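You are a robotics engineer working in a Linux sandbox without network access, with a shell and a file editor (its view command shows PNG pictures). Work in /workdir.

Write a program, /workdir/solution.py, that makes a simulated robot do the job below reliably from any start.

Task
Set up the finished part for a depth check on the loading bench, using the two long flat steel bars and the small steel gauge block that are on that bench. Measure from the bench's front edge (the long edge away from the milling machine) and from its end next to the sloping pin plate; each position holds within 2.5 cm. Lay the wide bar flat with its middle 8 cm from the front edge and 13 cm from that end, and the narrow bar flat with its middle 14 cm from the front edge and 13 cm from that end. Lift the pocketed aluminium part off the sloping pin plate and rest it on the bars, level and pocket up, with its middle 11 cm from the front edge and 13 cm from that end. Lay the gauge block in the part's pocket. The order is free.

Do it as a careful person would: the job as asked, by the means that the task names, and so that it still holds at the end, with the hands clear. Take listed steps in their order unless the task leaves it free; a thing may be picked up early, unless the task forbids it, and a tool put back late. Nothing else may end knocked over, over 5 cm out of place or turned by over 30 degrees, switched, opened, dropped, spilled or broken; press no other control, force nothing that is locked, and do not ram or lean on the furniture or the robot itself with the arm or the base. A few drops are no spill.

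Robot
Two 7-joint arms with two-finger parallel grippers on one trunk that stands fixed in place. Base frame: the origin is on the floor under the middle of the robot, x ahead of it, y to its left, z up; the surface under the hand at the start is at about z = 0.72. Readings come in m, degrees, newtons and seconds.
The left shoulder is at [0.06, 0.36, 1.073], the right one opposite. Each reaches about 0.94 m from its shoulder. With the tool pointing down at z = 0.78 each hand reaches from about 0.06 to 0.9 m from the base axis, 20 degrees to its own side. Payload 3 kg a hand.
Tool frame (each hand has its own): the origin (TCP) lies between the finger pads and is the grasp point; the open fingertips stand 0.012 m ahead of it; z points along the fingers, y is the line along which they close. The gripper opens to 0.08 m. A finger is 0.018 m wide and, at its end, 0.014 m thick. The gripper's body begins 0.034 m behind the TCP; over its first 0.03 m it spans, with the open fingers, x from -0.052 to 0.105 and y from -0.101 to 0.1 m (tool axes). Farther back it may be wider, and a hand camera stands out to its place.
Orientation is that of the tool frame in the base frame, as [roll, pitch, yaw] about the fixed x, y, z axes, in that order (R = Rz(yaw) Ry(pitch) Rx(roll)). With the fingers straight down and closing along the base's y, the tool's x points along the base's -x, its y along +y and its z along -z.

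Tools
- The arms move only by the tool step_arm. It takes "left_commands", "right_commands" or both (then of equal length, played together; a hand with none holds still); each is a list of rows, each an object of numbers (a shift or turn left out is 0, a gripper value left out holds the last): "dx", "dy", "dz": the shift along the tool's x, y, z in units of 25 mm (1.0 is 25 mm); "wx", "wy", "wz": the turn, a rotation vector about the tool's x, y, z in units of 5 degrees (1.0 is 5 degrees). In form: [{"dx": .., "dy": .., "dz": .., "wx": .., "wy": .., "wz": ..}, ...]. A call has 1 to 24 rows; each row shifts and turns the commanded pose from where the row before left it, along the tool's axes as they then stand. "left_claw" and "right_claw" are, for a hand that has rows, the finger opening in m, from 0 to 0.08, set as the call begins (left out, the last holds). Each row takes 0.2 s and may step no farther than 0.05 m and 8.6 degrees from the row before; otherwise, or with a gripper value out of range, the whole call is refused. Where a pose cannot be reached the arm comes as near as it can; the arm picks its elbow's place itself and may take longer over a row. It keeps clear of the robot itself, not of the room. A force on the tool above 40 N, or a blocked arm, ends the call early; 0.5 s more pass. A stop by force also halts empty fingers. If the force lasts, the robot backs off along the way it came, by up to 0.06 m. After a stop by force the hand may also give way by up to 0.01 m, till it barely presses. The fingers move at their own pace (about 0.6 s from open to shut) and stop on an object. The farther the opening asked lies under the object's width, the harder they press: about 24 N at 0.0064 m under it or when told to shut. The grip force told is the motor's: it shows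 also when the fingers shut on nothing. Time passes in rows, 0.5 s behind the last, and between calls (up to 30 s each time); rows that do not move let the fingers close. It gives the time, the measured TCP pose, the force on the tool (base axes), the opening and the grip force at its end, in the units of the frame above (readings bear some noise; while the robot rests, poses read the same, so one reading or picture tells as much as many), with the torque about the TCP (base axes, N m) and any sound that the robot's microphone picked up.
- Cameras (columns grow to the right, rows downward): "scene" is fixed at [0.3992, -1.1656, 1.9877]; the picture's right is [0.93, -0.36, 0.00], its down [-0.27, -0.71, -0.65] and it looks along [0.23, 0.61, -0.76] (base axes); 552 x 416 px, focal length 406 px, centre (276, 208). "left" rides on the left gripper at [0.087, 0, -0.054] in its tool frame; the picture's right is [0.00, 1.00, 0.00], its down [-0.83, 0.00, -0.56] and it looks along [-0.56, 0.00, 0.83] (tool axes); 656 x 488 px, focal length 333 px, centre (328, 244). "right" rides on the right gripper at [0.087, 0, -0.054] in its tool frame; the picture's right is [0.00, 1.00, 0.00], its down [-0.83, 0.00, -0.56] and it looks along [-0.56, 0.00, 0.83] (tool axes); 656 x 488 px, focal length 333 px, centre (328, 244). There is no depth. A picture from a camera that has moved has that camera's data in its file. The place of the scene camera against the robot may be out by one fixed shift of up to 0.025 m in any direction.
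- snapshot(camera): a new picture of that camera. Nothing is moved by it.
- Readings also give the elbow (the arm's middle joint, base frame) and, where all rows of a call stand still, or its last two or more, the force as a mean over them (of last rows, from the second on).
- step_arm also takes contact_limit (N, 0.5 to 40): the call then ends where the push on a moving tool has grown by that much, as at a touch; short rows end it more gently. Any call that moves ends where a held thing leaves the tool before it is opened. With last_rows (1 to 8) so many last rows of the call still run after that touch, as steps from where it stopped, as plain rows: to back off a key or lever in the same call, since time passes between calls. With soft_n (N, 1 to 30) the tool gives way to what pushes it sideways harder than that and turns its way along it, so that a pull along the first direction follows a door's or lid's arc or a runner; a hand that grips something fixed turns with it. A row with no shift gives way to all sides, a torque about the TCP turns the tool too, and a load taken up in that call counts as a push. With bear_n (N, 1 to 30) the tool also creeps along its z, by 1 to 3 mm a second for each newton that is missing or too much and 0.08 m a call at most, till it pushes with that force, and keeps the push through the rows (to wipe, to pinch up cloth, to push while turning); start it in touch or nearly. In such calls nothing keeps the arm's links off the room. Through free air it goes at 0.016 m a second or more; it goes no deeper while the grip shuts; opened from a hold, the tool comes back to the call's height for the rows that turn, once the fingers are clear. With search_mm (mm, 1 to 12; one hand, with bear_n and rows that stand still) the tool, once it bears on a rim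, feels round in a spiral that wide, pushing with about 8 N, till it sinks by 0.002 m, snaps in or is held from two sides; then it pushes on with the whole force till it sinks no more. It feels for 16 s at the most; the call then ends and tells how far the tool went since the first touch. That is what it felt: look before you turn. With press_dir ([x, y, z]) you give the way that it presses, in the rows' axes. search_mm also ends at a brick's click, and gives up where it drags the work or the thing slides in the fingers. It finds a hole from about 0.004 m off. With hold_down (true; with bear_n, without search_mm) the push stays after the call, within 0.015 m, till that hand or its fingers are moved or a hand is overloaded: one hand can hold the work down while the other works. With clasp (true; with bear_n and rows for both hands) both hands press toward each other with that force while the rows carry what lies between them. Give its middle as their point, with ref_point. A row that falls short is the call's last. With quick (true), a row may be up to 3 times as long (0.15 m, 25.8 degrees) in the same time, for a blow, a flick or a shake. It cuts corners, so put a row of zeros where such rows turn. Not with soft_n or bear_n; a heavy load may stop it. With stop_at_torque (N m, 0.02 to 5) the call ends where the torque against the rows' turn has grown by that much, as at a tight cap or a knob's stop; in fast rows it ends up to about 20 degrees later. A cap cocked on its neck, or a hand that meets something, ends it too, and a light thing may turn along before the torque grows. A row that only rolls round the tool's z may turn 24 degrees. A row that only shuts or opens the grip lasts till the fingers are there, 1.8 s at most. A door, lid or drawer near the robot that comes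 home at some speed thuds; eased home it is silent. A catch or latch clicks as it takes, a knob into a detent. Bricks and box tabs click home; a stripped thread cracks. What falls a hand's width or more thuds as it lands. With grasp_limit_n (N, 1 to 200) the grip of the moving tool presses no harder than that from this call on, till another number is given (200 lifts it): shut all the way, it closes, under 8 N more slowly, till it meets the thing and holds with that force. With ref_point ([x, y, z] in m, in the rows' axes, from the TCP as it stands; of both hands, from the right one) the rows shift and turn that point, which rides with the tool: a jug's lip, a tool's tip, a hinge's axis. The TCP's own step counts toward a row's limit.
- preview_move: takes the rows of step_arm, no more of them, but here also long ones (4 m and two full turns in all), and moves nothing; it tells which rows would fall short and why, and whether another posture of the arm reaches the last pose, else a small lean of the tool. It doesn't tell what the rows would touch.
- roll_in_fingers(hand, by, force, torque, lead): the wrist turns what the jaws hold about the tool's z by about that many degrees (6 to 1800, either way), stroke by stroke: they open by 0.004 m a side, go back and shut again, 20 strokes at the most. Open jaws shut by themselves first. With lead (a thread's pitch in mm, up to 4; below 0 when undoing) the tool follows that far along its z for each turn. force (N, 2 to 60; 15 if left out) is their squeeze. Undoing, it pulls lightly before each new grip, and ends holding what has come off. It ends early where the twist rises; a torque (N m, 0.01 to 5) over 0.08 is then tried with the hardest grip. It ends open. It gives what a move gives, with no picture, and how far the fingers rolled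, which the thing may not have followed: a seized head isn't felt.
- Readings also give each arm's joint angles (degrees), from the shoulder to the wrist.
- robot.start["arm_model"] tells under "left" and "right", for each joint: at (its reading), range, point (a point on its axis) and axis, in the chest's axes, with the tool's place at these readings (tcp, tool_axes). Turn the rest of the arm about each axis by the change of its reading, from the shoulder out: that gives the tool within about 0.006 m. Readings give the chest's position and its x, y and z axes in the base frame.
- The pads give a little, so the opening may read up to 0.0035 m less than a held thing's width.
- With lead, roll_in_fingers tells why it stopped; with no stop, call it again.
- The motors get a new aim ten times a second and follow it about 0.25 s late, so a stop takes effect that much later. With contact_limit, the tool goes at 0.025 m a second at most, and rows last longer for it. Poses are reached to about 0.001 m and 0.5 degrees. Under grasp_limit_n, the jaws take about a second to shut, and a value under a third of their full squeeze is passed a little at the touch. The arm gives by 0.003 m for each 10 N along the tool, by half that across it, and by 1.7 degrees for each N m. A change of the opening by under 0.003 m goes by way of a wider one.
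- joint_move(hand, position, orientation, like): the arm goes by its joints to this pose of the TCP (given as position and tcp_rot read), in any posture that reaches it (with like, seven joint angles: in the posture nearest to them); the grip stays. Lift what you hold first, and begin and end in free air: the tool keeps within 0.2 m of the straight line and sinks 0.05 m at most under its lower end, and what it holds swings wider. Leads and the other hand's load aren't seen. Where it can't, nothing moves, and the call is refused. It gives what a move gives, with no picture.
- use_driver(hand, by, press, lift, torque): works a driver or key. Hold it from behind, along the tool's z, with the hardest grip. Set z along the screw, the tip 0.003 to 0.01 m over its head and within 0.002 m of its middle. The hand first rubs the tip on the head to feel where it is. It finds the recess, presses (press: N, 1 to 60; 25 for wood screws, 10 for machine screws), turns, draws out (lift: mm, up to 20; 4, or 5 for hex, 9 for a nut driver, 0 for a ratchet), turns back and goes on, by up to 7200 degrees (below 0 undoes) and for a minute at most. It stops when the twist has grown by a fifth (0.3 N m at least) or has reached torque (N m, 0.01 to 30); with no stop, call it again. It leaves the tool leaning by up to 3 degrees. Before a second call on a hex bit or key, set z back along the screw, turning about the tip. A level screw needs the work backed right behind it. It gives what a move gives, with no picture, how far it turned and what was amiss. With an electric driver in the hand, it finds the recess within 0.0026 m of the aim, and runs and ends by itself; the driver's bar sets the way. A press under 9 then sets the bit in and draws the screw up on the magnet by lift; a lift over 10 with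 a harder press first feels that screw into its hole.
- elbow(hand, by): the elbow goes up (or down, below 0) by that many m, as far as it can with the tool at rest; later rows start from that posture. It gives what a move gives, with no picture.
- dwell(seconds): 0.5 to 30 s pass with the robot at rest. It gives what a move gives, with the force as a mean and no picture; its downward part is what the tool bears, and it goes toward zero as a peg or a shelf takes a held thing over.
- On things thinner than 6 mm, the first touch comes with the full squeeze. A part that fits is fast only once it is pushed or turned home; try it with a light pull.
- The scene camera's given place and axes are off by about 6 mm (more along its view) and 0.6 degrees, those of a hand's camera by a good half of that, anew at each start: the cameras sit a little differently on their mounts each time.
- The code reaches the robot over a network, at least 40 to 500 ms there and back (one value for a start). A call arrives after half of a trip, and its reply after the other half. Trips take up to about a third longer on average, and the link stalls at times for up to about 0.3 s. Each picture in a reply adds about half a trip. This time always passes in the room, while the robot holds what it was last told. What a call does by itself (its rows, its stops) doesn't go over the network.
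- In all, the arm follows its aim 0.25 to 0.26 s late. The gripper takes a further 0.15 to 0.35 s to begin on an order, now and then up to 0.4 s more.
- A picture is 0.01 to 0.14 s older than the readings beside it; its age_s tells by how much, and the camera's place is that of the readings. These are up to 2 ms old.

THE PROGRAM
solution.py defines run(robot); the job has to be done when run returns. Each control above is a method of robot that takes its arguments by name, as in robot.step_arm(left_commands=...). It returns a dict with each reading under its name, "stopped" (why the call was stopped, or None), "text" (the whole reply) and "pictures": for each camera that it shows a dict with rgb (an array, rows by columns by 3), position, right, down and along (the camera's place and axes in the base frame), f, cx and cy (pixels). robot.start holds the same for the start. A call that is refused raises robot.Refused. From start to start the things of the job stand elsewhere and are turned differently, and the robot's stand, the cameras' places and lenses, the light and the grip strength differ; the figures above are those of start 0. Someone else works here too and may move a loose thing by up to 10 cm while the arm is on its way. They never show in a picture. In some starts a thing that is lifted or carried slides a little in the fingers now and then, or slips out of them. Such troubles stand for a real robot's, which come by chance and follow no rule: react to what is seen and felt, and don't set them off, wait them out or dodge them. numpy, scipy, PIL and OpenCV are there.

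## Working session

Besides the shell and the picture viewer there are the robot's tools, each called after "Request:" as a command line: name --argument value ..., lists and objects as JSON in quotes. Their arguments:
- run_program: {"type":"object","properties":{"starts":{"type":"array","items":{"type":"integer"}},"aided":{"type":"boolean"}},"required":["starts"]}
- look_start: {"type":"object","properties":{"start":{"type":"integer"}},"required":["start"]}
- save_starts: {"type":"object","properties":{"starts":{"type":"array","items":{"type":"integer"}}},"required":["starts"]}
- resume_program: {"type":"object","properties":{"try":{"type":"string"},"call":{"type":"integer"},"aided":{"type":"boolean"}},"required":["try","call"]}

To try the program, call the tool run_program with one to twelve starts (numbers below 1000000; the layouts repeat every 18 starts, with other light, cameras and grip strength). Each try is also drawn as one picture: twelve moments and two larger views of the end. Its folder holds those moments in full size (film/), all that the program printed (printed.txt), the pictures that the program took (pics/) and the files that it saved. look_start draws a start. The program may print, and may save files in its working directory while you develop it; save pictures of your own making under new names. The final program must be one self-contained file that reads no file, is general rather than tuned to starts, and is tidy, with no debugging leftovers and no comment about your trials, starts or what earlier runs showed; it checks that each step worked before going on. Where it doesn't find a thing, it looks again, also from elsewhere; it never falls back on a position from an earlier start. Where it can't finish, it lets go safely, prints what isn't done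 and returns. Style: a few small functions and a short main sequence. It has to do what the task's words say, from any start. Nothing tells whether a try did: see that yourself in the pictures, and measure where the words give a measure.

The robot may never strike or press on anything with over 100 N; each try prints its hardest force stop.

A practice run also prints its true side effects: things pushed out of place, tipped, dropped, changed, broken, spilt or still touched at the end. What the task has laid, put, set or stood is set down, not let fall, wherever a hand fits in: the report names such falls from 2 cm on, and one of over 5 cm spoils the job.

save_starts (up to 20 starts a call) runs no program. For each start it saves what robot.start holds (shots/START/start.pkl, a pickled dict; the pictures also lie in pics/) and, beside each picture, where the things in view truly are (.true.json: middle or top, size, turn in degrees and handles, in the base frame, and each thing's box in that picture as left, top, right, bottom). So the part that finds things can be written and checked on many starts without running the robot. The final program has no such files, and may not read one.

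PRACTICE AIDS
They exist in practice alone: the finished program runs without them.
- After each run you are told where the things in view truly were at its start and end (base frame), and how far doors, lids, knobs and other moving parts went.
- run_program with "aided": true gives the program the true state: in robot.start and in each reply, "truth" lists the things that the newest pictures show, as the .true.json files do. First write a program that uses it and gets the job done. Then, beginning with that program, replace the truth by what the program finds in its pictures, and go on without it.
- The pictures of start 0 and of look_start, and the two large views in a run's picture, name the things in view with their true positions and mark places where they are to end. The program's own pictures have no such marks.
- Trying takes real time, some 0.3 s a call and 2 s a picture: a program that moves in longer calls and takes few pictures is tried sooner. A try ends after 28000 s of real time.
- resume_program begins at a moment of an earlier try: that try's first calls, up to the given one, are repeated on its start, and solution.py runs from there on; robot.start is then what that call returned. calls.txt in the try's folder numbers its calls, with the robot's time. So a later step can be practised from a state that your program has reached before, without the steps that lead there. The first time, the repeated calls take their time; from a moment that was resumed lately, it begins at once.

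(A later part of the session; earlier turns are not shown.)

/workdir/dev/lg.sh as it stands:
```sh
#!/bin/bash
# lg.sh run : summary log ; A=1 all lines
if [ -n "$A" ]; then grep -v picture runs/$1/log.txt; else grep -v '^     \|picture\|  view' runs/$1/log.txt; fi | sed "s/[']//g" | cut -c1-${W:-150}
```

Request:
run_program --starts '[104,4003,115,100,122,128,133,136,140,146]' --aided true

```text
start 104: the program ran to its end; ended at 2817 s after 1170 calls; force stops 0; side effects: part was dropped, not set down; picture: runs/027_start104/film.png
truly, at the start (base frame, m): steel parallel middle [0.858, -0.285, 0.725], turned -90.0 degrees; loading bench top top [0.96, -0.42, 0.72], turned -90.0 degrees; steel parallel middle [0.726, -0.247, 0.725], turned -90.0 degrees; milled part middle [0.466, 0.373, 0.946], turned -90.0 degrees; gauge block middle [0.726, -0.097, 0.724], turned 164.0 degrees
truly, at the end (base frame, m): steel parallel middle [0.689, 0.047, 0.725], turned -90.0 degrees; loading bench top top [0.96, -0.42, 0.72], turned -90.0 degrees; steel parallel middle [0.749, 0.049, 0.725], turned -90.0 degrees; milled part middle [0.219, -0.072, 0.058], turned 146.0 degrees; gauge block middle [0.726, -0.097, 0.724], turned 164.0 degrees
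truly, parts that move: digital scale tare button slides from 0 (shut) to 2 (open) mm: -0 at the start, -0 to -0 on the way, -0 at the end; gauge slider slides from 0 (shut) to 90 (open) mm: 1.5 at the start, 1.5 to 1.5 on the way, 1.5 at the end
the left arm stopped: stopped in row 11 (left hand): the held thing le ... s now the measured one
no hand reached the part and its goal ... 
no hand reached the part and its goal ... 
no hand reached the part and its goal ... 
no hand reached the part and its goal ... 
no hand reached the part and its goal ... 
no hand reached the part and its goal ... 
no hand reached the part and its goal ... 
the part was not found ... 
Not done; not in place: part, gauge block. ...

start 4003: the program ran to its end; ended at 489 s after 283 calls; force stops 0; side effects: none; picture: runs/027_start4003/film.png
truly, at the start (base frame, m): steel parallel middle [0.475, -0.179, 0.725], turned -90.0 degrees; loading bench top top [0.81, -0.47, 0.72], turned -90.0 degrees; steel parallel middle [0.671, -0.415, 0.725], turned -90.0 degrees; milled part middle [0.316, 0.323, 0.946], turned -90.0 degrees; gauge block middle [0.724, -0.381, 0.724], turned -90.0 degrees
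truly, at the end (base frame, m): steel parallel middle [0.538, -0.002, 0.725], turned -90.0 degrees; loading bench top top [0.81, -0.47, 0.72], turned -90.0 degrees; milled part middle [0.568, -0.001, 0.742], turned -91.0 degrees; gauge block middle [0.566, -0.001, 0.749], turned -91.0 degrees
truly, parts that move: digital scale tare button slides from 0 (shut) to 2 (open) mm: -0 at the start, -0 to -0 on the way, -0 at the end; gauge slider slides from 0 (shut) to 90 (open) mm: 1.5 at the start, 1.5 to 1.5 on the way, 1.5 at the end
the right arm stopped: stopped in row 13 (right hand): the held thing  ... s now the measured one
the left hand lost its load ... 
the fingers missed the gauge block ... 
the right arm stopped: stopped in row 16 (right hand): the held thing  ... s now the measured one
the right hand lost its load ...

start 115: the program ran to its end; ended at 465 s after 232 calls; force stops 0; side effects: none; picture: runs/027_start115/film.png
truly, at the start (base frame, m): steel parallel middle [0.475, -0.179, 0.725], turned -90.0 degrees; loading bench top top [0.81, -0.47, 0.72], turned -90.0 degrees; steel parallel middle [0.671, -0.415, 0.725], turned -90.0 degrees; milled part middle [0.316, 0.323, 0.946], turned -90.0 degrees; gauge block middle [0.724, -0.381, 0.724], turned -90.0 degrees
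truly, at the end (base frame, m): steel parallel middle [0.539, 0.001, 0.725], turned -90.0 degrees; loading bench top top [0.81, -0.47, 0.72], turned -90.0 degrees; steel parallel middle [0.6, -0.001, 0.725], turned -90.0 degrees; milled part middle [0.571, -0.002, 0.742], turned -90.0 degrees; gauge block middle [0.573, -0.001, 0.749], turned -91.0 degrees
truly, parts that move: digital scale tare button slides from 0 (shut) to 2 (open) mm: -0 at the start, -0 to -0 on the way, -0 at the end
the right arm stopped: stopped in row 5 (right hand): the held thing l ... s now the measured one
the wide bar has moved ... 
the right arm stopped: stopped in row 9 (right hand): the held thing l ... s now the measured one

start 100: the program ran to its end; ended at 248 s after 144 calls; force stops 0; side effects: none; picture: runs/027_start100/film.png
truly, at the start (base frame, m): steel parallel middle [0.473, -0.293, 0.725], turned -90.0 degrees; loading bench top top [0.81, -0.47, 0.72], turned -90.0 degrees; steel parallel middle [0.658, 0.01, 0.725], turned -90.0 degrees; milled part middle [0.316, 0.323, 0.946], turned -90.0 degrees; gauge block middle [0.828, -0.234, 0.724], turned -77.0 degrees
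truly, at the end (base frame, m): steel parallel middle [0.537, 0.001, 0.725], turned -90.0 degrees; loading bench top top [0.81, -0.47, 0.72], turned -90.0 degrees; steel parallel middle [0.599, 0.001, 0.725], turned -90.0 degrees; milled part middle [0.568, -0.005, 0.742], turned -90.0 degrees; gauge block middle [0.568, -0.006, 0.749], turned -89.0 degrees
truly, parts that move: digital scale tare button slides from 0 (shut) to 2 (open) mm: -0 at the start, -0 to -0 on the way, -0 at the end; gauge slider slides from 0 (shut) to 90 (open) mm: 1.5 at the start, 1.5 to 1.5 on the way, 1.5 at the end; first stand drawer slides from 0 (shut) to 340 (open) mm: 0 at the start, 0 to 0 on the way, 0 at the end; second stand drawer slides from 0 (shut) to 340 (open) mm: 0 at the start, 0 to 0 on the way, 0 at the end

start 122: the program ran to its end; ended at 440 s after 204 calls; force stops 0; side effects: none; picture: runs/027_start122/film.png
truly, at the start (base frame, m): steel parallel middle [0.858, -0.285, 0.725], turned -90.0 degrees; loading bench top top [0.96, -0.42, 0.72], turned -90.0 degrees; steel parallel middle [0.726, -0.247, 0.725], turned -90.0 degrees; milled part middle [0.466, 0.373, 0.946], turned -90.0 degrees; gauge block middle [0.726, -0.097, 0.724], turned 164.0 degrees
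truly, at the end (base frame, m): loading bench top top [0.96, -0.42, 0.72], turned -90.0 degrees; milled part middle [0.719, 0.048, 0.742], turned -90.0 degrees; gauge block middle [0.719, 0.047, 0.749], turned 90.0 degrees
truly, parts that move: digital scale tare button slides from 0 (shut) to 2 (open) mm: -0 at the start, -0 to -0 on the way, -0 at the end
the wide bar did not come to rest at its goal's height ... 
the narrow bar has moved ...

start 128: the program ran to its end; ended at 936 s after 487 calls; force stops 0; side effects: part was dropped, not set down; milled part was let fall 5 cm into its place; picture: runs/027_start128/film.png
truly, at the start (base frame, m): steel parallel middle [0.806, -0.069, 0.725], turned -90.0 degrees; loading bench top top [0.96, -0.42, 0.72], turned -90.0 degrees; steel parallel middle [0.792, -0.374, 0.725], turned -90.0 degrees; milled part middle [0.466, 0.373, 0.946], turned -90.0 degrees; gauge block middle [0.722, -0.382, 0.724], turned -96.0 degrees
truly, at the end (base frame, m): steel parallel middle [0.692, 0.051, 0.725], turned -90.0 degrees; loading bench top top [0.96, -0.42, 0.72], turned -90.0 degrees; milled part middle [0.72, 0.05, 0.742], turned -90.0 degrees; gauge block middle [0.722, 0.05, 0.749], turned -90.0 degrees
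truly, parts that move: digital scale tare button slides from 0 (shut) to 2 (open) mm: -0 at the start, -0 to -0 on the way, -0 at the end; gauge slider slides from 0 (shut) to 90 (open) mm: 1.5 at the start, 1.5 to 1.5 on the way, 1.5 at the end
something is in the fingers' way at the wide bar ... 
the left arm stopped: stopped in row 12 (left hand): the arm was block ... s now the measured one
something is in the fingers' way at the wide bar ... 
the left arm fell short ...

start 133: the program ran to its end; ended at 321 s after 163 calls; force stops 0; side effects: none; picture: runs/027_start133/film.png
truly, at the start (base frame, m): steel parallel middle [0.475, -0.179, 0.725], turned -90.0 degrees; loading bench top top [0.81, -0.47, 0.72], turned -90.0 degrees; steel parallel middle [0.671, -0.415, 0.725], turned -90.0 degrees; milled part middle [0.316, 0.323, 0.946], turned -90.0 degrees; gauge block middle [0.724, -0.381, 0.724], turned -90.0 degrees
truly, at the end (base frame, m): steel parallel middle [0.54, 0.002, 0.725], turned -90.0 degrees; loading bench top top [0.81, -0.47, 0.72], turned -90.0 degrees; steel parallel middle [0.6, -0.001, 0.725], turned -91.0 degrees; milled part middle [0.57, 0.002, 0.742], turned -90.0 degrees; gauge block middle [0.57, 0.005, 0.749], turned -91.0 degrees
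truly, parts that move: digital scale tare button slides from 0 (shut) to 2 (open) mm: -0 at the start, -0 to -0 on the way, -0 at the end
the wide bar has moved ...

start 136: the program ran to its end; ended at 247 s after 145 calls; force stops 0; side effects: none; picture: runs/027_start136/film.png
truly, at the start (base frame, m): steel parallel middle [0.473, -0.293, 0.725], turned -90.0 degrees; loading bench top top [0.81, -0.47, 0.72], turned -90.0 degrees; steel parallel middle [0.658, 0.01, 0.725], turned -90.0 degrees; milled part middle [0.316, 0.323, 0.946], turned -90.0 degrees; gauge block middle [0.828, -0.234, 0.724], turned -77.0 degrees
truly, at the end (base frame, m): steel parallel middle [0.54, -0.002, 0.725], turned -90.0 degrees; loading bench top top [0.81, -0.47, 0.72], turned -90.0 degrees; steel parallel middle [0.6, -0.004, 0.725], turned -90.0 degrees; milled part middle [0.57, -0.001, 0.742], turned -90.0 degrees; gauge block middle [0.57, -0.001, 0.749], turned -90.0 degrees
truly, parts that move: digital scale tare button slides from 0 (shut) to 2 (open) mm: -0 at the start, -0 to -0 on the way, -0 at the end; gauge slider slides from 0 (shut) to 90 (open) mm: 1.5 at the start, 1.5 to 1.5 on the way, 1.5 at the end

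start 140: the program ran to its end; ended at 329 s after 190 calls; force stops 0; side effects: none; picture: runs/027_start140/film.png
truly, at the start (base frame, m): steel parallel middle [0.858, -0.285, 0.725], turned -90.0 degrees; loading bench top top [0.96, -0.42, 0.72], turned -90.0 degrees; steel parallel middle [0.726, -0.247, 0.725], turned -90.0 degrees; milled part middle [0.466, 0.373, 0.946], turned -90.0 degrees; gauge block middle [0.726, -0.097, 0.724], turned 164.0 degrees
truly, at the end (base frame, m): steel parallel middle [0.692, 0.049, 0.725], turned -90.0 degrees; loading bench top top [0.96, -0.42, 0.72], turned -90.0 degrees; milled part middle [0.721, 0.049, 0.742], turned -90.0 degrees; gauge block middle [0.723, 0.05, 0.749], turned 91.0 degrees
truly, parts that move: digital scale tare button slides from 0 (shut) to 2 (open) mm: -0 at the start, -0 to -0 on the way, -0 at the end
the wide bar did not come to rest at its goal's height ...

start 146: the program ran to its end; ended at 453 s after 254 calls; force stops 0; side effects: none; picture: runs/027_start146/film.png
truly, at the start (base frame, m): steel parallel middle [0.806, -0.069, 0.725], turned -90.0 degrees; loading bench top top [0.96, -0.42, 0.72], turned -90.0 degrees; steel parallel middle [0.792, -0.374, 0.725], turned -90.0 degrees; milled part middle [0.466, 0.373, 0.946], turned -90.0 degrees; gauge block middle [0.722, -0.382, 0.724], turned -96.0 degrees
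truly, at the end (base frame, m): steel parallel middle [0.691, 0.047, 0.725], turned -90.0 degrees; loading bench top top [0.96, -0.42, 0.72], turned -90.0 degrees; milled part middle [0.721, 0.046, 0.742], turned -90.0 degrees; gauge block middle [0.721, 0.046, 0.749], turned -90.0 degrees
truly, parts that move: digital scale tare button slides from 0 (shut) to 2 (open) mm: -0 at the start, -0 to -0 on the way, -0 at the end; gauge slider slides from 0 (shut) to 90 (open) mm: 1.5 at the start, 1.5 to 1.5 on the way, 1.5 at the end; first stand drawer slides from 0 (shut) to 340 (open) mm: 0 at the start, 0 to 0 on the way, 0 at the end; second stand drawer slides from 0 (shut) to 340 (open) mm: 0 at the start, 0 to 0 on the way, 0 at the end
the right arm stopped: stopped in row 7 (right hand): the held thing l ... s now the measured one
the right arm stopped: stopped in row 24 (right hand): the held thing  ... s now the measured one
the left arm stopped: stopped in row 3 (left hand): the held thing lef ... s now the measured one
```

```bash
cd /workdir; A=1 W=190 dev/lg.sh 027_start104 | awk '/TRANSFER part/{n++} n==1' | head -24; echo ....; W=170 dev/lg.sh 027_start104 | awk '/TRANSFER part/{n++} n>=1' | sed -n 6,30p
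```

```text
TRANSFER part [ 0.11  -0.13   0.035]
      168.3 r [0.3795, -0.5846, 1.2416] F [1.0, -0.1, 0.1] o 0.0795 0.0 [-1, -34, -24, 123, -13, 89, 5]  
      170.2 r [0.3391, -0.6586, 1.2813] F [0.1, 0.1, 0.2] o 0.0795 0.1 [-4, -31, -30, 113, -15, 94, -2]  
  view left 15 0 [-0.143  0.195  0.225]
      173.6 l [0.4752, 0.3733, 1.1298] F [0.3, -0.5, 0.0] o 0.0799 0.0 [0, -18, -1, 128, -1, 82, -1]  
      174.5 l [0.4746, 0.3746, 1.1158] F [0.0, -0.3, 0.1] o 0.0799 0.1 [0, -18, -1, 129, -1, 80, -1]  
  inspect part 0.55 e0 0 -1 y-1 t14/14 [((0.21), e-14 11 29 y-0 t4/14)]
  grasp 26.5 left 0.0235 [0.    0.036 0.002] [ -0. -14.   0.] [0.311, -47.487, 0.682, -20.894]
      178.6 l [0.4738, 0.3741, 1.1304] F [0.1, -0.1, -0.1] o 0.0401 0.1 [0, -18, -1, 128, -1, 82, -1]  
      183.7 l [0.4864, 0.3728, 1.1307] F [0.6, -0.1, 0.3] o 0.0401 0.1 [14, -32, -14, 144, -10, 54, -85]  
      185.2 l [0.4858, 0.3743, 1.0131] F [-1.0, 0.9, -1.1] o 0.0401 0.0 [14, -23, -17, 156, -10, 33, -85]  
  near 0.45 0.003 e-1 0 1 y-1 t14/14
      186.6 l [0.4866, 0.3719, 1.0145] F [-0.8, -0.2, 0.0] o 0.0401 0.0 [14, -23, -16, 156, -11, 33, -84]  
      191.0 l [0.4983, 0.3727, 0.9693] F [-0.4, 0.6, -0.5] o 0.0401 0.1 [15, -15, -18, 156, -10, 25, -85] stopped in row 18 (left hand): the force on the tool changed 
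  short -0.0009
      191.9 l [0.4984, 0.3726, 0.9704] F [0.4, -0.7, 0.3] o 0.0401 0.0 [15, -15, -18, 156, -10, 25, -85]  
      194.2 l [0.498, 0.3725, 0.9702] F [-2.7, -0.7, -0.4] o 0.0238 21.9 [14, -15, -18, 156, -10, 25, -85]  
      195.2 l [0.4979, 0.3725, 0.9702] F [-0.8, -0.6, 0.5] o 0.0238 21.5 [14, -15, -18, 156, -10, 25, -85]  
      196.5 l [0.497, 0.3738, 1.0151] F [-0.6, -0.4, -6.8] o 0.0238 21.9 [14, -22, -17, 154, -10, 33, -86]  
      200.1 l [0.6946, 0.2981, 1.0632] F [-0.5, 0.2, -6.5] o 0.0238 22.0 [20, 9, -14, 112, 1, 45, -85]  
      202.9 l [0.7329, 0.0485, 1.0803] F [0.2, -0.7, 0.2] o 0.0 17.5 [31, 28, -6, 82, -4, 58, -63] stopped in row 11 (left hand): the held thing left the tool; [heard: thud]
Trouble: the left arm stopped: stopped in row 11 (left hand): the held thing left the tool; the commanded pose is now the measured one
      204.9 l [0.7329, 0.0493, 1.0786] F [-0.5, -0.9, -0.4] o 0.0 17.1 [31, 28, -6, 82, -4, 58, -63]  [heard: thud]
      207.2 l [0.7329, 0.0494, 1.0786] F [-0.1, 0.6, -0.1] o 0.0081 0.1 [31, 28, -6, 82, -4, 58, -63]  
....
Trouble: the left arm stopped: stopped in row 11 (left hand): the held thing left the tool; the commanded pose is now the measured one
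  inspect part 0.15 e491 120 697 y-56 t0/0 [((0.13), e439 123 707 y-56 t11/0)]
  survey part [((0.17), e385 236 926 y-61 t10/0), ((0.15), e326 260 906 y36 t22/0), ((0.14), e355 237 918 y-59 t14/0)]
  inspect part 0.11 e412 212 929 y-56 t14/0 [((0.07), e451 215 973 y26 t14/0)]
  survey part [((0.18), e491 103 673 y-58 t12/0), ((0.14), e716 52 680 y37 t12/0), ((0.13), e727 -369 676 y-58 t0/0)]
  inspect part 0.16 e493 117 698 y-54 t0/0 [((0.13), e416 119 710 y-56 t0/0)]
  survey part [((0.15), e471 242 946 y-58 t14/0), ((0.14), e447 242 942 y-56 t14/0), ((0.13), e448 264 951 y30 t9/0)]
  inspect part 0.13 e514 216 952 y34 t14/0 [((0.12), e549 338 965 y-59 t11/0)]
  survey part [((0.15), e697 4 677 y-52 t6/0), ((0.14), e715 53 679 y32 t8/0), ((0.13), e714 36 681 y42 t9/0)]
  inspect part 0.19 e701 8 686 y35 t0/0 [((0.18), e681 -21 712 y37 t5/0)]
  inspect part 0.12 e500 130 700 y-56 t5/0 [((0.11), e428 130 704 y-56 t0/0)]
  inspect part 0.13 e498 88 693 y-57 t2/0 [((0.12), e421 99 709 y-56 t0/0)]
  inspect part 0.13 e491 120 697 y-55 t0/0 [((0.13), e438 122 708 y-54 t9/0)]
  survey part [((0.17), e411 239 929 y-57 t14/0), ((0.16), e386 238 927 y-59 t8/0), ((0.15), e335 240 909 y-56 t14/0)]
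  inspect part 0.11 e447 211 943 y-57 t14/0 [((0.08), e347 336 919 y-56 t14/0)]
  survey part [((0.13), e727 -368 676 y-57 t0/0), ((0.13), e696 -1 674 y-53 t0/0), ((0.12), e674 -3 677 y-55 t0/0)]
  inspect part 0.13 e730 -370 674 y-58 t0/0 [((0.11), e713 -378 707 y-58 t6/0)]
  survey part [((0.18), e539 236 958 y-60 t5/0), ((0.16), e469 245 950 y-58 t8/0), ((0.16), e434 258 940 y32 t14/0)]
  inspect part 0.2 e626 214 985 y-56 t21/0 [((0.17), e598 239 1008 y-52 t8/0)]
  survey part [((0.19), e712 28 681 y35 t7/0), ((0.15), e713 51 679 y31 t10/0), ((0.14), e713 40 679 y41 t7/0)]
  inspect part 0.2 e702 9 688 y34 t0/0 [((0.17), e686 -14 712 y37 t6/0)]
  inspect part 0.11 e577 103 676 y34 t0/0 [((0.11), e501 128 698 y-56 t0/0)]
  inspect part 0.12 e498 105 691 y-57 t0/0 [((0.11), e421 107 709 y-57 t0/0)]
  inspect part 0.17 e491 120 697 y-56 t0/0 [((0.14), e414 120 708 y-56 t0/0)]
  survey part [((0.23), e410 259 924 y34 t19/0), ((0.19), e409 241 932 y-56 t14/0), ((0.16), e356 237 917 y-59 t15/0)]
```

```bash
cd /workdir; W=190 dev/lg.sh 027_start128 | grep -v "survey\|inspect" | head -60
```

```text
  camera right 0.52 [ 0.0035  0.0021 -0.0042]
  camera left 0.52 [ 0.0009  0.0028 -0.0006]
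   bench 0.88
  bench 0.5 e0 -0 y-0.0
TRANSFER wide bar [ 0.08 -0.13  0.01]
  grasp 26.9 right 0.028 [ 0.04  -0.     0.002] [0. 0. 0.] [0.712, 26.657, 0.657, 14.575]
  near 0.41 0.002 e-1 0 0 y0 t0/0
  short 0.0004
  short 0.0018
TRANSFER narrow bar [ 0.14 -0.13  0.01]
  grasp 19.5 right 0.014 [0.04  0.    0.002] [0. 0. 0.] [0.659, 49.409, 0.708, 16.799]
  near 0.5 0.001 e-1 1 0 y0 t0/0
  short 0.0005
  short 0.0014
TRANSFER wide bar [ 0.08 -0.13  0.01]
  grasp 47.6 right 0.028 [-0.     0.     0.003] [ 8. -0.  0.] [0.71, 12.142, 0.664, 13.824]
  near 0.45 0.002 e-0 0 0 y-0 t0/0
  short 0.0094
Trouble: something is in the fingers way at the wide bar
TRANSFER wide bar [ 0.08 -0.13  0.01]
  grasp 41.5 left 0.028 [-0.04   0.004  0.002] [ 0. -0.  0.] [0.625, 154.017, 0.612, 158.191]
Trouble: the left arm stopped: stopped in row 12 (left hand): the arm was blocked (hand on something outside); the commanded pose is now the measured one
TRANSFER wide bar [ 0.08 -0.13  0.01]
  grasp 48.7 left 0.028 [-0.02   0.     0.002] [ 0. -0.  0.] [0.628, 155.563, 0.62, 159.71]
  near 0.47 0.006 e-2 -0 3 y-0 t0/0
  short 0.0076
  slide [-0.025 -0.025  0.   ]
Trouble: something is in the fingers way at the wide bar
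TRANSFER wide bar [ 0.08 -0.13  0.01]
  grasp 5.8 right 0.028 [-0.     0.     0.002] [0. 0. 0.] [0.692, 13.717, 0.677, 11.945]
  near 0.45 0.002 e1 0 0 y-0 t0/0
  short 0.0003
  short 0.0009
TRANSFER part [ 0.11  -0.13   0.035]
  grasp 20.9 left 0.0235 [ 0.    -0.036  0.002] [ -0. -14.   0.] [0.312, -46.435, 0.683, -21.006]
  near 0.46 0.002 e-0 0 1 y1 t14/14
  short -0.0007
Trouble: the left arm fell short
  unwind
TRANSFER part [ 0.125 -0.36   0.025]
  grasp 18.0 right 0.0235 [0.    0.036 0.002] [ 0. -0.  0.] [0.668, 11.529, 0.588, 29.261]
  near 0.44 0.002 e0 0 -0 y-0 t0/0
  short 0.0011
  short 0.0017
TRANSFER part [ 0.11  -0.13   0.035]
  grasp 4.6 right 0.0235 [-0.    -0.036  0.002] [ 0. -0.  0.] [0.587, 28.991, 0.667, 11.683]
  near 0.45 0.002 e-1 -0 1 y-0 t0/0
  short 0.0002
  short 0.0015
TRANSFER gauge block [ 0.109 -0.13   0.034]
  grasp 7.1 right 0.02 [0.    0.    0.003] [-0. -0.  0.] [0.588, -48.83, 0.697, -77.042]
  near 0.45 0.003 e-2 -0 4 y0 t0/0
  short -0.0025
  short 0.0017
Done: the set-up is in place.
```

```bash
cd /workdir; A=1 W=175 dev/lg.sh 027_start128 | awk '/TRANSFER narrow/{n++} n>=1' | sed -n 12,75p | cut -c1-175; echo ......; A=1 W=175 dev/lg.sh 027_start128 | awk '/TRANSFER part/{n++} n==1' | sed -n 8,34p
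```

```text
      144.0 r [0.7916, -0.4136, 0.7332] F [0.9, -0.2, -0.7] o 0.0302 0.0 [-12, 62, 10, 74, -13, 46, -88]  
      146.4 r [0.7916, -0.4136, 0.7331] F [0.7, 1.1, 0.2] o 0.0136 40.2 [-12, 62, 10, 74, -13, 46, -88]  
      147.4 r [0.7916, -0.4136, 0.7331] F [-0.6, -0.2, 1.5] o 0.0136 39.6 [-12, 62, 10, 74, -13, 46, -88]  
      148.9 r [0.7911, -0.4136, 0.778] F [0.2, 0.0, -1.4] o 0.0136 40.1 [-12, 56, 11, 77, -12, 48, -88]  
      154.5 r [0.7528, -0.0055, 0.7766] F [-0.4, 0.1, -0.9] o 0.0136 40.0 [20, 67, 13, 56, -14, 58, -57]  
      155.9 r [0.7514, 0.0099, 0.7766] F [-0.5, 0.6, -1.4] o 0.0136 39.6 [21, 69, 13, 52, -14, 59, -57]  
      156.9 r [0.7498, 0.0104, 0.7771] F [0.5, 0.4, -2.1] o 0.0136 40.2 [21, 69, 13, 52, -14, 60, -57]  
      160.8 r [0.7508, 0.0099, 0.7334] F [0.0, -0.3, -0.4] o 0.0136 39.6 [22, 76, 12, 46, -14, 59, -57] stopped in row 16 (right hand): the force on the tool change 
  short 0.0014
      162.8 r [0.7508, 0.0099, 0.7334] F [-0.7, -0.9, 1.3] o 0.0136 40.0 [22, 76, 12, 46, -14, 59, -57]  
      165.4 r [0.7508, 0.0099, 0.7333] F [0.2, -0.2, -0.8] o 0.022 0.0 [22, 76, 12, 46, -14, 59, -57]  
      166.7 r [0.7506, 0.0098, 0.7767] F [-0.8, 0.1, -0.3] o 0.022 0.1 [21, 70, 13, 52, -14, 60, -57]  
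  view right 15 0 [ 0.08 -0.13  0.01]
      168.4 r [0.7497, 0.0106, 0.8512] F [0.0, 0.0, 0.5] o 0.0802 0.0 [21, 61, 14, 56, -13, 64, -57]  
      173.0 r [0.7004, 0.0505, 0.9016] F [0.4, 0.7, 0.4] o 0.0802 0.1 [30, 61, 4, 46, 3, 82, 31]  
  inspect wide bar 0.26 e0 1 -1 y-1 t0/0 [((0.17), e-13 5 29 y-0 t0/0)]
  view right 23 0 [ 0.22 -0.38  0.  ]
      178.3 r [0.6995, -0.1986, 1.1699] F [-1.1, -0.4, -0.7] o 0.0802 0.1 [15, 22, -1, 74, 1, 88, 14]  
  survey wide bar [((0.25), e-3 -3 11 y0 t0/0), ((0.25), e-2 1 4 y0 t0/0), ((0.23), e0 4 -4 y-0 t0/0)]
  view right 23 0 [ 0.106 -0.13   0.01 ]
      183.7 r [0.7026, 0.0514, 0.9006] F [0.4, 0.4, 0.0] o 0.0802 0.1 [30, 53, 3, 62, -1, 68, 33]  
  inspect wide bar 0.27 e-0 1 -0 y-0 t0/0 [((0.2), e-14 5 28 y-0 t0/0)]
  view right 39 0 [ 0.35 -0.3   0.  ]
      188.1 r [0.8045, -0.1195, 0.9986] F [-0.4, 0.6, -0.6] o 0.0802 0.1 [19, 41, -1, 73, -4, 55, 21]  
  survey wide bar [((0.15), e148 -140 3 y-0 t0/0), ((0.15), e149 -118 2 y-0 t0/0), ((0.15), e151 -136 -2 y-0 t0/0)]
  view right 39 0 [ 0.257 -0.228  0.01 ]
      192.1 r [0.8048, -0.0473, 0.8905] F [0.0, 0.5, -0.4] o 0.0802 0.0 [25, 54, -2, 65, -6, 49, 27]  
  inspect wide bar 0.2 e140 -137 10 y0 t0/0 [((0.17), e138 -177 13 y0 t0/0)]
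  view right 31 0 [ 0.3  -0.65  0.  ]
      197.9 r [0.785, -0.4696, 1.0341] F [-0.5, 0.7, 0.4] o 0.0802 0.2 [-7, 33, -3, 78, 3, 64, -10]  
  survey wide bar [((0.13), e178 -544 -1 y-2 t0/0), ((0.13), e370 -559 1 y27 t0/0), ((0.13), e150 -554 0 y-0 t0/0)]
  view right 31 0 [ 0.287 -0.632  0.01 ]
      202.2 r [0.8657, -0.4325, 0.8976] F [-0.1, 0.1, 0.3] o 0.0802 0.0 [-1, 62, -8, 49, 5, 66, 24]  
  inspect wide bar 0.12 e180 -545 -4 y-2 t0/0 [((0.1), e296 -571 12 y-2 t0/0)]
  view right 15 0 [ 0.1  -0.25  0.  ]
      207.9 r [0.6759, -0.07, 1.0565] F [0.3, 0.5, -0.4] o 0.0802 0.1 [21, 32, 4, 73, 2, 85, 24]  
  survey wide bar [((0.32), e0 2 -1 y-0 t0/0), ((0.32), e-0 1 -0 y-0 t0/0), ((0.31), e-1 1 2 y-0 t0/0)]
  view right 23 0 [ 0.109 -0.13   0.01 ]
      212.5 r [0.706, 0.0433, 0.9024] F [-0.6, 0.1, -0.5] o 0.0802 0.0 [27, 53, 8, 61, -6, 70, 5]  
  inspect wide bar 0.28 e-1 0 0 y-0 t0/0 [((0.15), e-13 -24 40 y0 t0/0)]
  view right 15 0 [ 0.08 -0.13  0.01]
      218.7 r [0.6966, 0.0428, 0.9014] F [0.5, 0.5, -0.3] o 0.0802 0.0 [30, 49, 0, 69, 12, 64, 74]  
  inspect wide bar 0.23 e1 0 -0 y-0 t0/0 [((0.12), e-6 34 19 y-1 t0/0)]
  view right 23 0 [ 0.08 -0.13  0.01]
      225.7 r [0.6797, 0.0389, 0.9008] F [0.0, 0.2, -0.6] o 0.0802 0.1 [25, 47, 11, 73, -10, 64, -12]  
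  inspect wide bar 0.37 e-3 -1 3 y0 t0/0 [((0.18), e-15 -6 31 y-0 t0/0)]
  view right 31 0 [ 0.14 -0.13  0.01]
      230.5 r [0.7131, 0.0507, 0.8982] F [0.0, -0.4, 1.2] o 0.0802 0.0 [31, 50, 2, 70, -5, 57, 35]  
  inspect narrow bar 0.35 e0 0 -0 y-0 t0/0 [((0.17), e-19 30 34 y-1 t0/0)]
TRANSFER wide bar [ 0.08 -0.13  0.01]
  view right 23 0 [ 0.106 -0.13   0.01 ]
      233.5 r [0.7026, 0.0511, 0.9022] F [-1.3, -0.5, 0.0] o 0.0802 0.2 [30, 53, 4, 62, -1, 68, 33]  
  inspect wide bar 0.35 e-0 0 0 y-0 t0/0 [((0.26), e1 40 -2 y0 t0/0)]
  grasp 47.6 right 0.028 [-0.     0.     0.003] [ 8. -0.  0.] [0.71, 12.142, 0.664, 13.824]
      240.1 r [0.7182, 0.0915, 0.8489] F [0.3, -0.1, -0.3] o 0.0442 0.1 [22, 63, 20, 56, -13, 59, -53]  
      241.5 r [0.7189, 0.0925, 0.7788] F [0.0, 0.2, -0.2] o 0.0442 0.0 [23, 71, 19, 52, -13, 55, -53]  
  near 0.45 0.002 e-0 0 0 y-0 t0/0
      243.1 r [0.7189, 0.0924, 0.7791] F [-0.3, 1.1, 0.2] o 0.0442 0.1 [23, 71, 19, 52, -13, 55, -53]  
      246.1 r [0.7179, 0.092, 0.743] F [0.2, -0.3, 0.5] o 0.0442 0.1 [24, 76, 18, 48, -14, 53, -54] stopped in row 11 (right hand): the force on the tool change 
  short 0.0094
Trouble: something is in the fingers way at the wide bar
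      247.9 r [0.7192, 0.0928, 0.8025] F [-0.1, -0.3, 0.6] o 0.0442 0.0 [23, 68, 19, 54, -13, 56, -53]  
  view right 23 0 [ 0.109 -0.13   0.01 ]
      249.9 r [0.7175, 0.0931, 0.8506] F [1.0, 0.1, -0.6] o 0.0799 0.2 [22, 63, 20, 57, -13, 58, -53]  
......
  grasp 20.9 left 0.0235 [ 0.    -0.036  0.002] [ -0. -14.   0.] [0.312, -46.435, 0.683, -21.006]
      718.9 l [0.4737, 0.374, 1.1296] F [0.1, 0.8, 0.2] o 0.04 0.0 [40, -24, -36, 128, -13, 83, 10]  
      724.1 l [0.4875, 0.3747, 1.1299] F [-0.6, -1.0, -1.3] o 0.04 0.2 [52, -46, -45, 142, -38, 64, -62]  
      725.7 l [0.4877, 0.3737, 1.0148] F [0.1, -0.4, 0.1] o 0.04 0.0 [53, -38, -56, 152, -46, 45, -58]  
  near 0.46 0.002 e-0 0 1 y1 t14/14
      727.3 l [0.4869, 0.3743, 1.0127] F [-0.4, -0.5, -0.5] o 0.04 0.1 [53, -38, -57, 153, -46, 44, -58]  
      731.9 l [0.4975, 0.3731, 0.969] F [-1.1, 0.4, 0.4] o 0.04 0.2 [58, -30, -65, 153, -48, 35, -57] stopped in row 18 (left hand): the force on the tool changed 
  short -0.0007
      732.9 l [0.4977, 0.3729, 0.97] F [0.9, -0.3, -0.6] o 0.04 0.0 [58, -30, -65, 153, -48, 35, -57]  
      735.3 l [0.4974, 0.373, 0.9698] F [-0.1, 0.1, -0.1] o 0.0238 40.3 [58, -30, -65, 153, -48, 35, -57]  
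      736.3 l [0.4972, 0.373, 0.9698] F [-3.1, 0.7, -0.2] o 0.0238 40.0 [58, -30, -65, 153, -48, 35, -57]  
      737.7 l [0.4981, 0.3742, 1.0148] F [-0.4, 0.8, -7.4] o 0.0238 39.9 [55, -36, -58, 151, -45, 44, -60]  
      741.4 l [0.6963, 0.3008, 1.0635] F [-0.7, 0.2, -6.4] o 0.0238 39.9 [123, -24, -111, 110, -32, 51, -64]  
      745.6 l [0.7514, 0.0496, 0.8425] F [0.4, -0.6, -7.5] o 0.0238 39.5 [164, -93, -90, 68, -94, 87, -38]  
      746.6 l [0.7521, 0.051, 0.84] F [0.3, -0.4, -6.7] o 0.0238 40.2 [164, -93, -90, 68, -94, 87, -38]  
      747.6 l [0.7527, 0.0512, 0.8369] F [-0.3, 0.6, -6.7] o 0.0238 40.0 [164, -93, -90, 68, -94, 87, -38]  
Trouble: the left arm fell short
      749.6 l [0.7528, 0.0512, 0.8369] F [0.0, 0.6, -7.3] o 0.0238 39.8 [164, -93, -90, 68, -94, 87, -38]  
      751.3 l [0.753, 0.0517, 0.8267] F [-0.6, -0.6, -6.8] o 0.0238 40.4 [164, -93, -91, 67, -94, 86, -38] stopped in row 5 (left hand): the arm was blocked; the comma [the le
      753.8 l [0.7528, 0.0515, 0.8267] F [0.5, -1.2, -0.7] o 0.0318 0.1 [164, -93, -91, 67, -94, 86, -38]  [the left forearm leant on something, up to 12 N]
      755.8 l [0.7518, 0.0511, 0.9612] F [0.3, 0.0, 0.9] o 0.0318 0.0 [164, -79, -92, 68, -82, 90, -39]  
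  unwind
      762.0 l [0.3404, 0.6598, 1.2798] F [-0.4, 0.2, 0.5] o 0.0318 0.1 [-21, -27, -19, 114, -8, 92, -9]  
  view right 23 0 [ 0.107 -0.13   0.01 ]
      768.7 r [0.6659, -0.0256, 0.941] F [-0.9, 0.0, 0.6] o 0.0798 0.0 [7, 37, 27, 88, -16, 62, 41]  
      770.7 r [0.7034, 0.0511, 0.9014] F [0.1, 0.4, 0.2] o 0.0798 0.0 [18, 56, 24, 60, -20, 70, 40]  
  inspect part 0.56 e0 0 -0 y-1 t0/0 [((0.21), e-19 -8 36 y-1 t13/0)]
```

```bash
cd /workdir; ls; ls dev; wc -l dev/p*.py; cat dev/build.sh; cat dev/p0_head.py
```

```text
dev
pics
runs
shots
solution.py
start0
v
aided.py
build.sh
cand0.pkl
cand1.pkl
chk.py
data.py
devlog.py
e1.py
e2.py
ed.py
endpics.py
exp.sh
lg.sh
lib0.py
mos.py
o0.pkl
o1.pkl
p0_head.py
p1_arm.py
p1_arm_old.py
p2_old.py
p2_see.py
p3_job.py
solution_aided.py
solution_before_tidy.py
solution_final_v1.py
t1.py
t10.py
t11.py
t12.py
t13.py
t14.py
t15.py
t16.py
t17.py
t18.py
t19.py
t2.py
t20.py
t21.py
t22.py
t23.py
t24.py
t25.py
t3.py
t4.py
t5.py
t6.py
t7.py
t8.py
t9.py
tri.py
v1
vis.py
x_slide.py
x_unwind.py
   91 dev/p0_head.py
  219 dev/p1_arm.py
  112 dev/p1_arm_old.py
  141 dev/p2_old.py
  149 dev/p2_see.py
  442 dev/p3_job.py
 1154 total
#!/bin/bash
cd /workdir/dev
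if [ "$1" = final ]; then cat p0_head.py p2_see.py p1_arm.py p3_job.py | grep -v '#DEV' > ../solution.py
else cat p0_head.py devlog.py p2_see.py p1_arm.py p3_job.py > ../solution.py; fi
python3 -c "import ast;ast.parse(open('../solution.py').read())" && wc -l ../solution.py
"""Sets up the milled part on two steel bars for a depth check.

Poses are 4 x 4 matrices in the base frame. The bench's frame lies on its top, at the corner of the
front edge and the end by the pin plate, with x toward the machine and y toward the pin plate.
A thing's frame lies in the middle of its top face, with x along its length.
"""
from collections import Counter, namedtuple
from itertools import pairwise, product

import cv2
import numpy as np
from numpy.linalg import inv, norm
from scipy import ndimage
from scipy.spatial.transform import Rotation

WIDE, NARROW, BLOCK, PART = "wide bar", "narrow bar", "gauge block", "part"
BLOCK_ON_EDGE = "gauge block on its edge"
SIZE = {WIDE: (0.150, 0.028, 0.010), NARROW: (0.150, 0.014, 0.010), PART: (0.125, 0.096, 0.025),
        BLOCK: (0.035, 0.020, 0.009), BLOCK_ON_EDGE: (0.035, 0.009, 0.020)}
POCKET = (0.086, 0.049, 0.010)
WALL = (SIZE[PART][1] - POCKET[1]) / 2
FROM_FRONT = {WIDE: 0.08, NARROW: 0.14, PART: 0.11}
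FROM_END = 0.13

BENCH_Z = 0.72
MAT_CORNER = (0.25, -0.01, 0)     # of the dark mat, in the bench's frame
PLATE_SLOPE, PLATE_Z = 14, 0.25   # the pin plate, and its height abreast of the bench's front edge
CARRY = 0.045                     # clears what lies on the bench, and the pins
PLAY = 0.016                      # how much wider than a thing the fingers open
LEANS = (0, -8, 8, 16, 24, 30, 36)  # of the hand, to reach farther

HAND = [*product((-0.052, 0.105), (-0.101, 0.101), [-0.034]), *product((-0.05, 0.05), (-0.05, 0.05), [-0.21])]
FINGER_HULL = [(x, y, z) for x in (-0.013, 0.013)
               for y, z in ((-0.003, 0.014), (0.017, 0.014), (-0.003, -0.014), (0.005, -0.06), (0.05, -0.06))]
FINGER_EDGES = (((0.009, 0.0096, 0.0078), (0.009, 0.0096, -0.0054)),
                ((0.008, 0.0081, -0.0066), (-0.007, 0.0081, -0.0066)),
                ((0.009, 0.0086, -0.0072), (0.009, 0.014, -0.0155)))
GRAIN = 0.007                     # edges fainter than this count little
SPREAD = (0.002, 0.002, 0.003, 0, 0, 1.5)
TILT_SPREAD = (0.003, 0.003, 0.004, 5, 5, 2)
LOOSE_SPREAD = (0.02, 0.0035, 0.003, 0, 0, 1.5)
CLEAR, FAINT = 0.30, 0.21         # a sighting rated between these counts only if no better one turns up
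LEVELS = (0, 0.011, 0.024, 0.035)  # a thing may lie on the ground, on a bar, in the pocket or on the part

Sighting = namedtuple("Sighting", "rating match pose")
Grasp = namedtuple("Grasp", "cost arm pick put width")


class Trouble(Exception):
    """A step went wrong; the job goes on from a fresh look."""


# ---------------------------------------------------------------- geometry

def frame(x=0.0, y=0.0, z=0.0, yaw=0.0, pitch=0.0, roll=0.0):
    pose = np.eye(4)
    pose[:3, :3] = Rotation.from_euler("xyz", [roll, pitch, yaw], degrees=True).as_matrix()
    pose[:3, 3] = x, y, z
    return pose


def apply(pose, points):
    return np.asarray(points) @ pose[:3, :3].T + pose[:3, 3]


def turned(pose, rotvec):
    """The pose turned about its own origin by a rotation vector in base axes."""
    out = pose.copy()
    out[:3, :3] = Rotation.from_rotvec(rotvec).as_matrix() @ pose[:3, :3]
    return out


def raised(pose, height):
    return frame(z=height) @ pose


def heading(pose):
    return np.degrees(np.arctan2(pose[1, 0], pose[0, 0]))


def wrap(angle, period=360):
    return (angle + period / 2) % period - period / 2


def apart(a, b):
    return norm(a[:3, 3] - b[:3, 3])


DOWN = frame(pitch=180)   # fingers down, the hand's camera looking toward +x
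```

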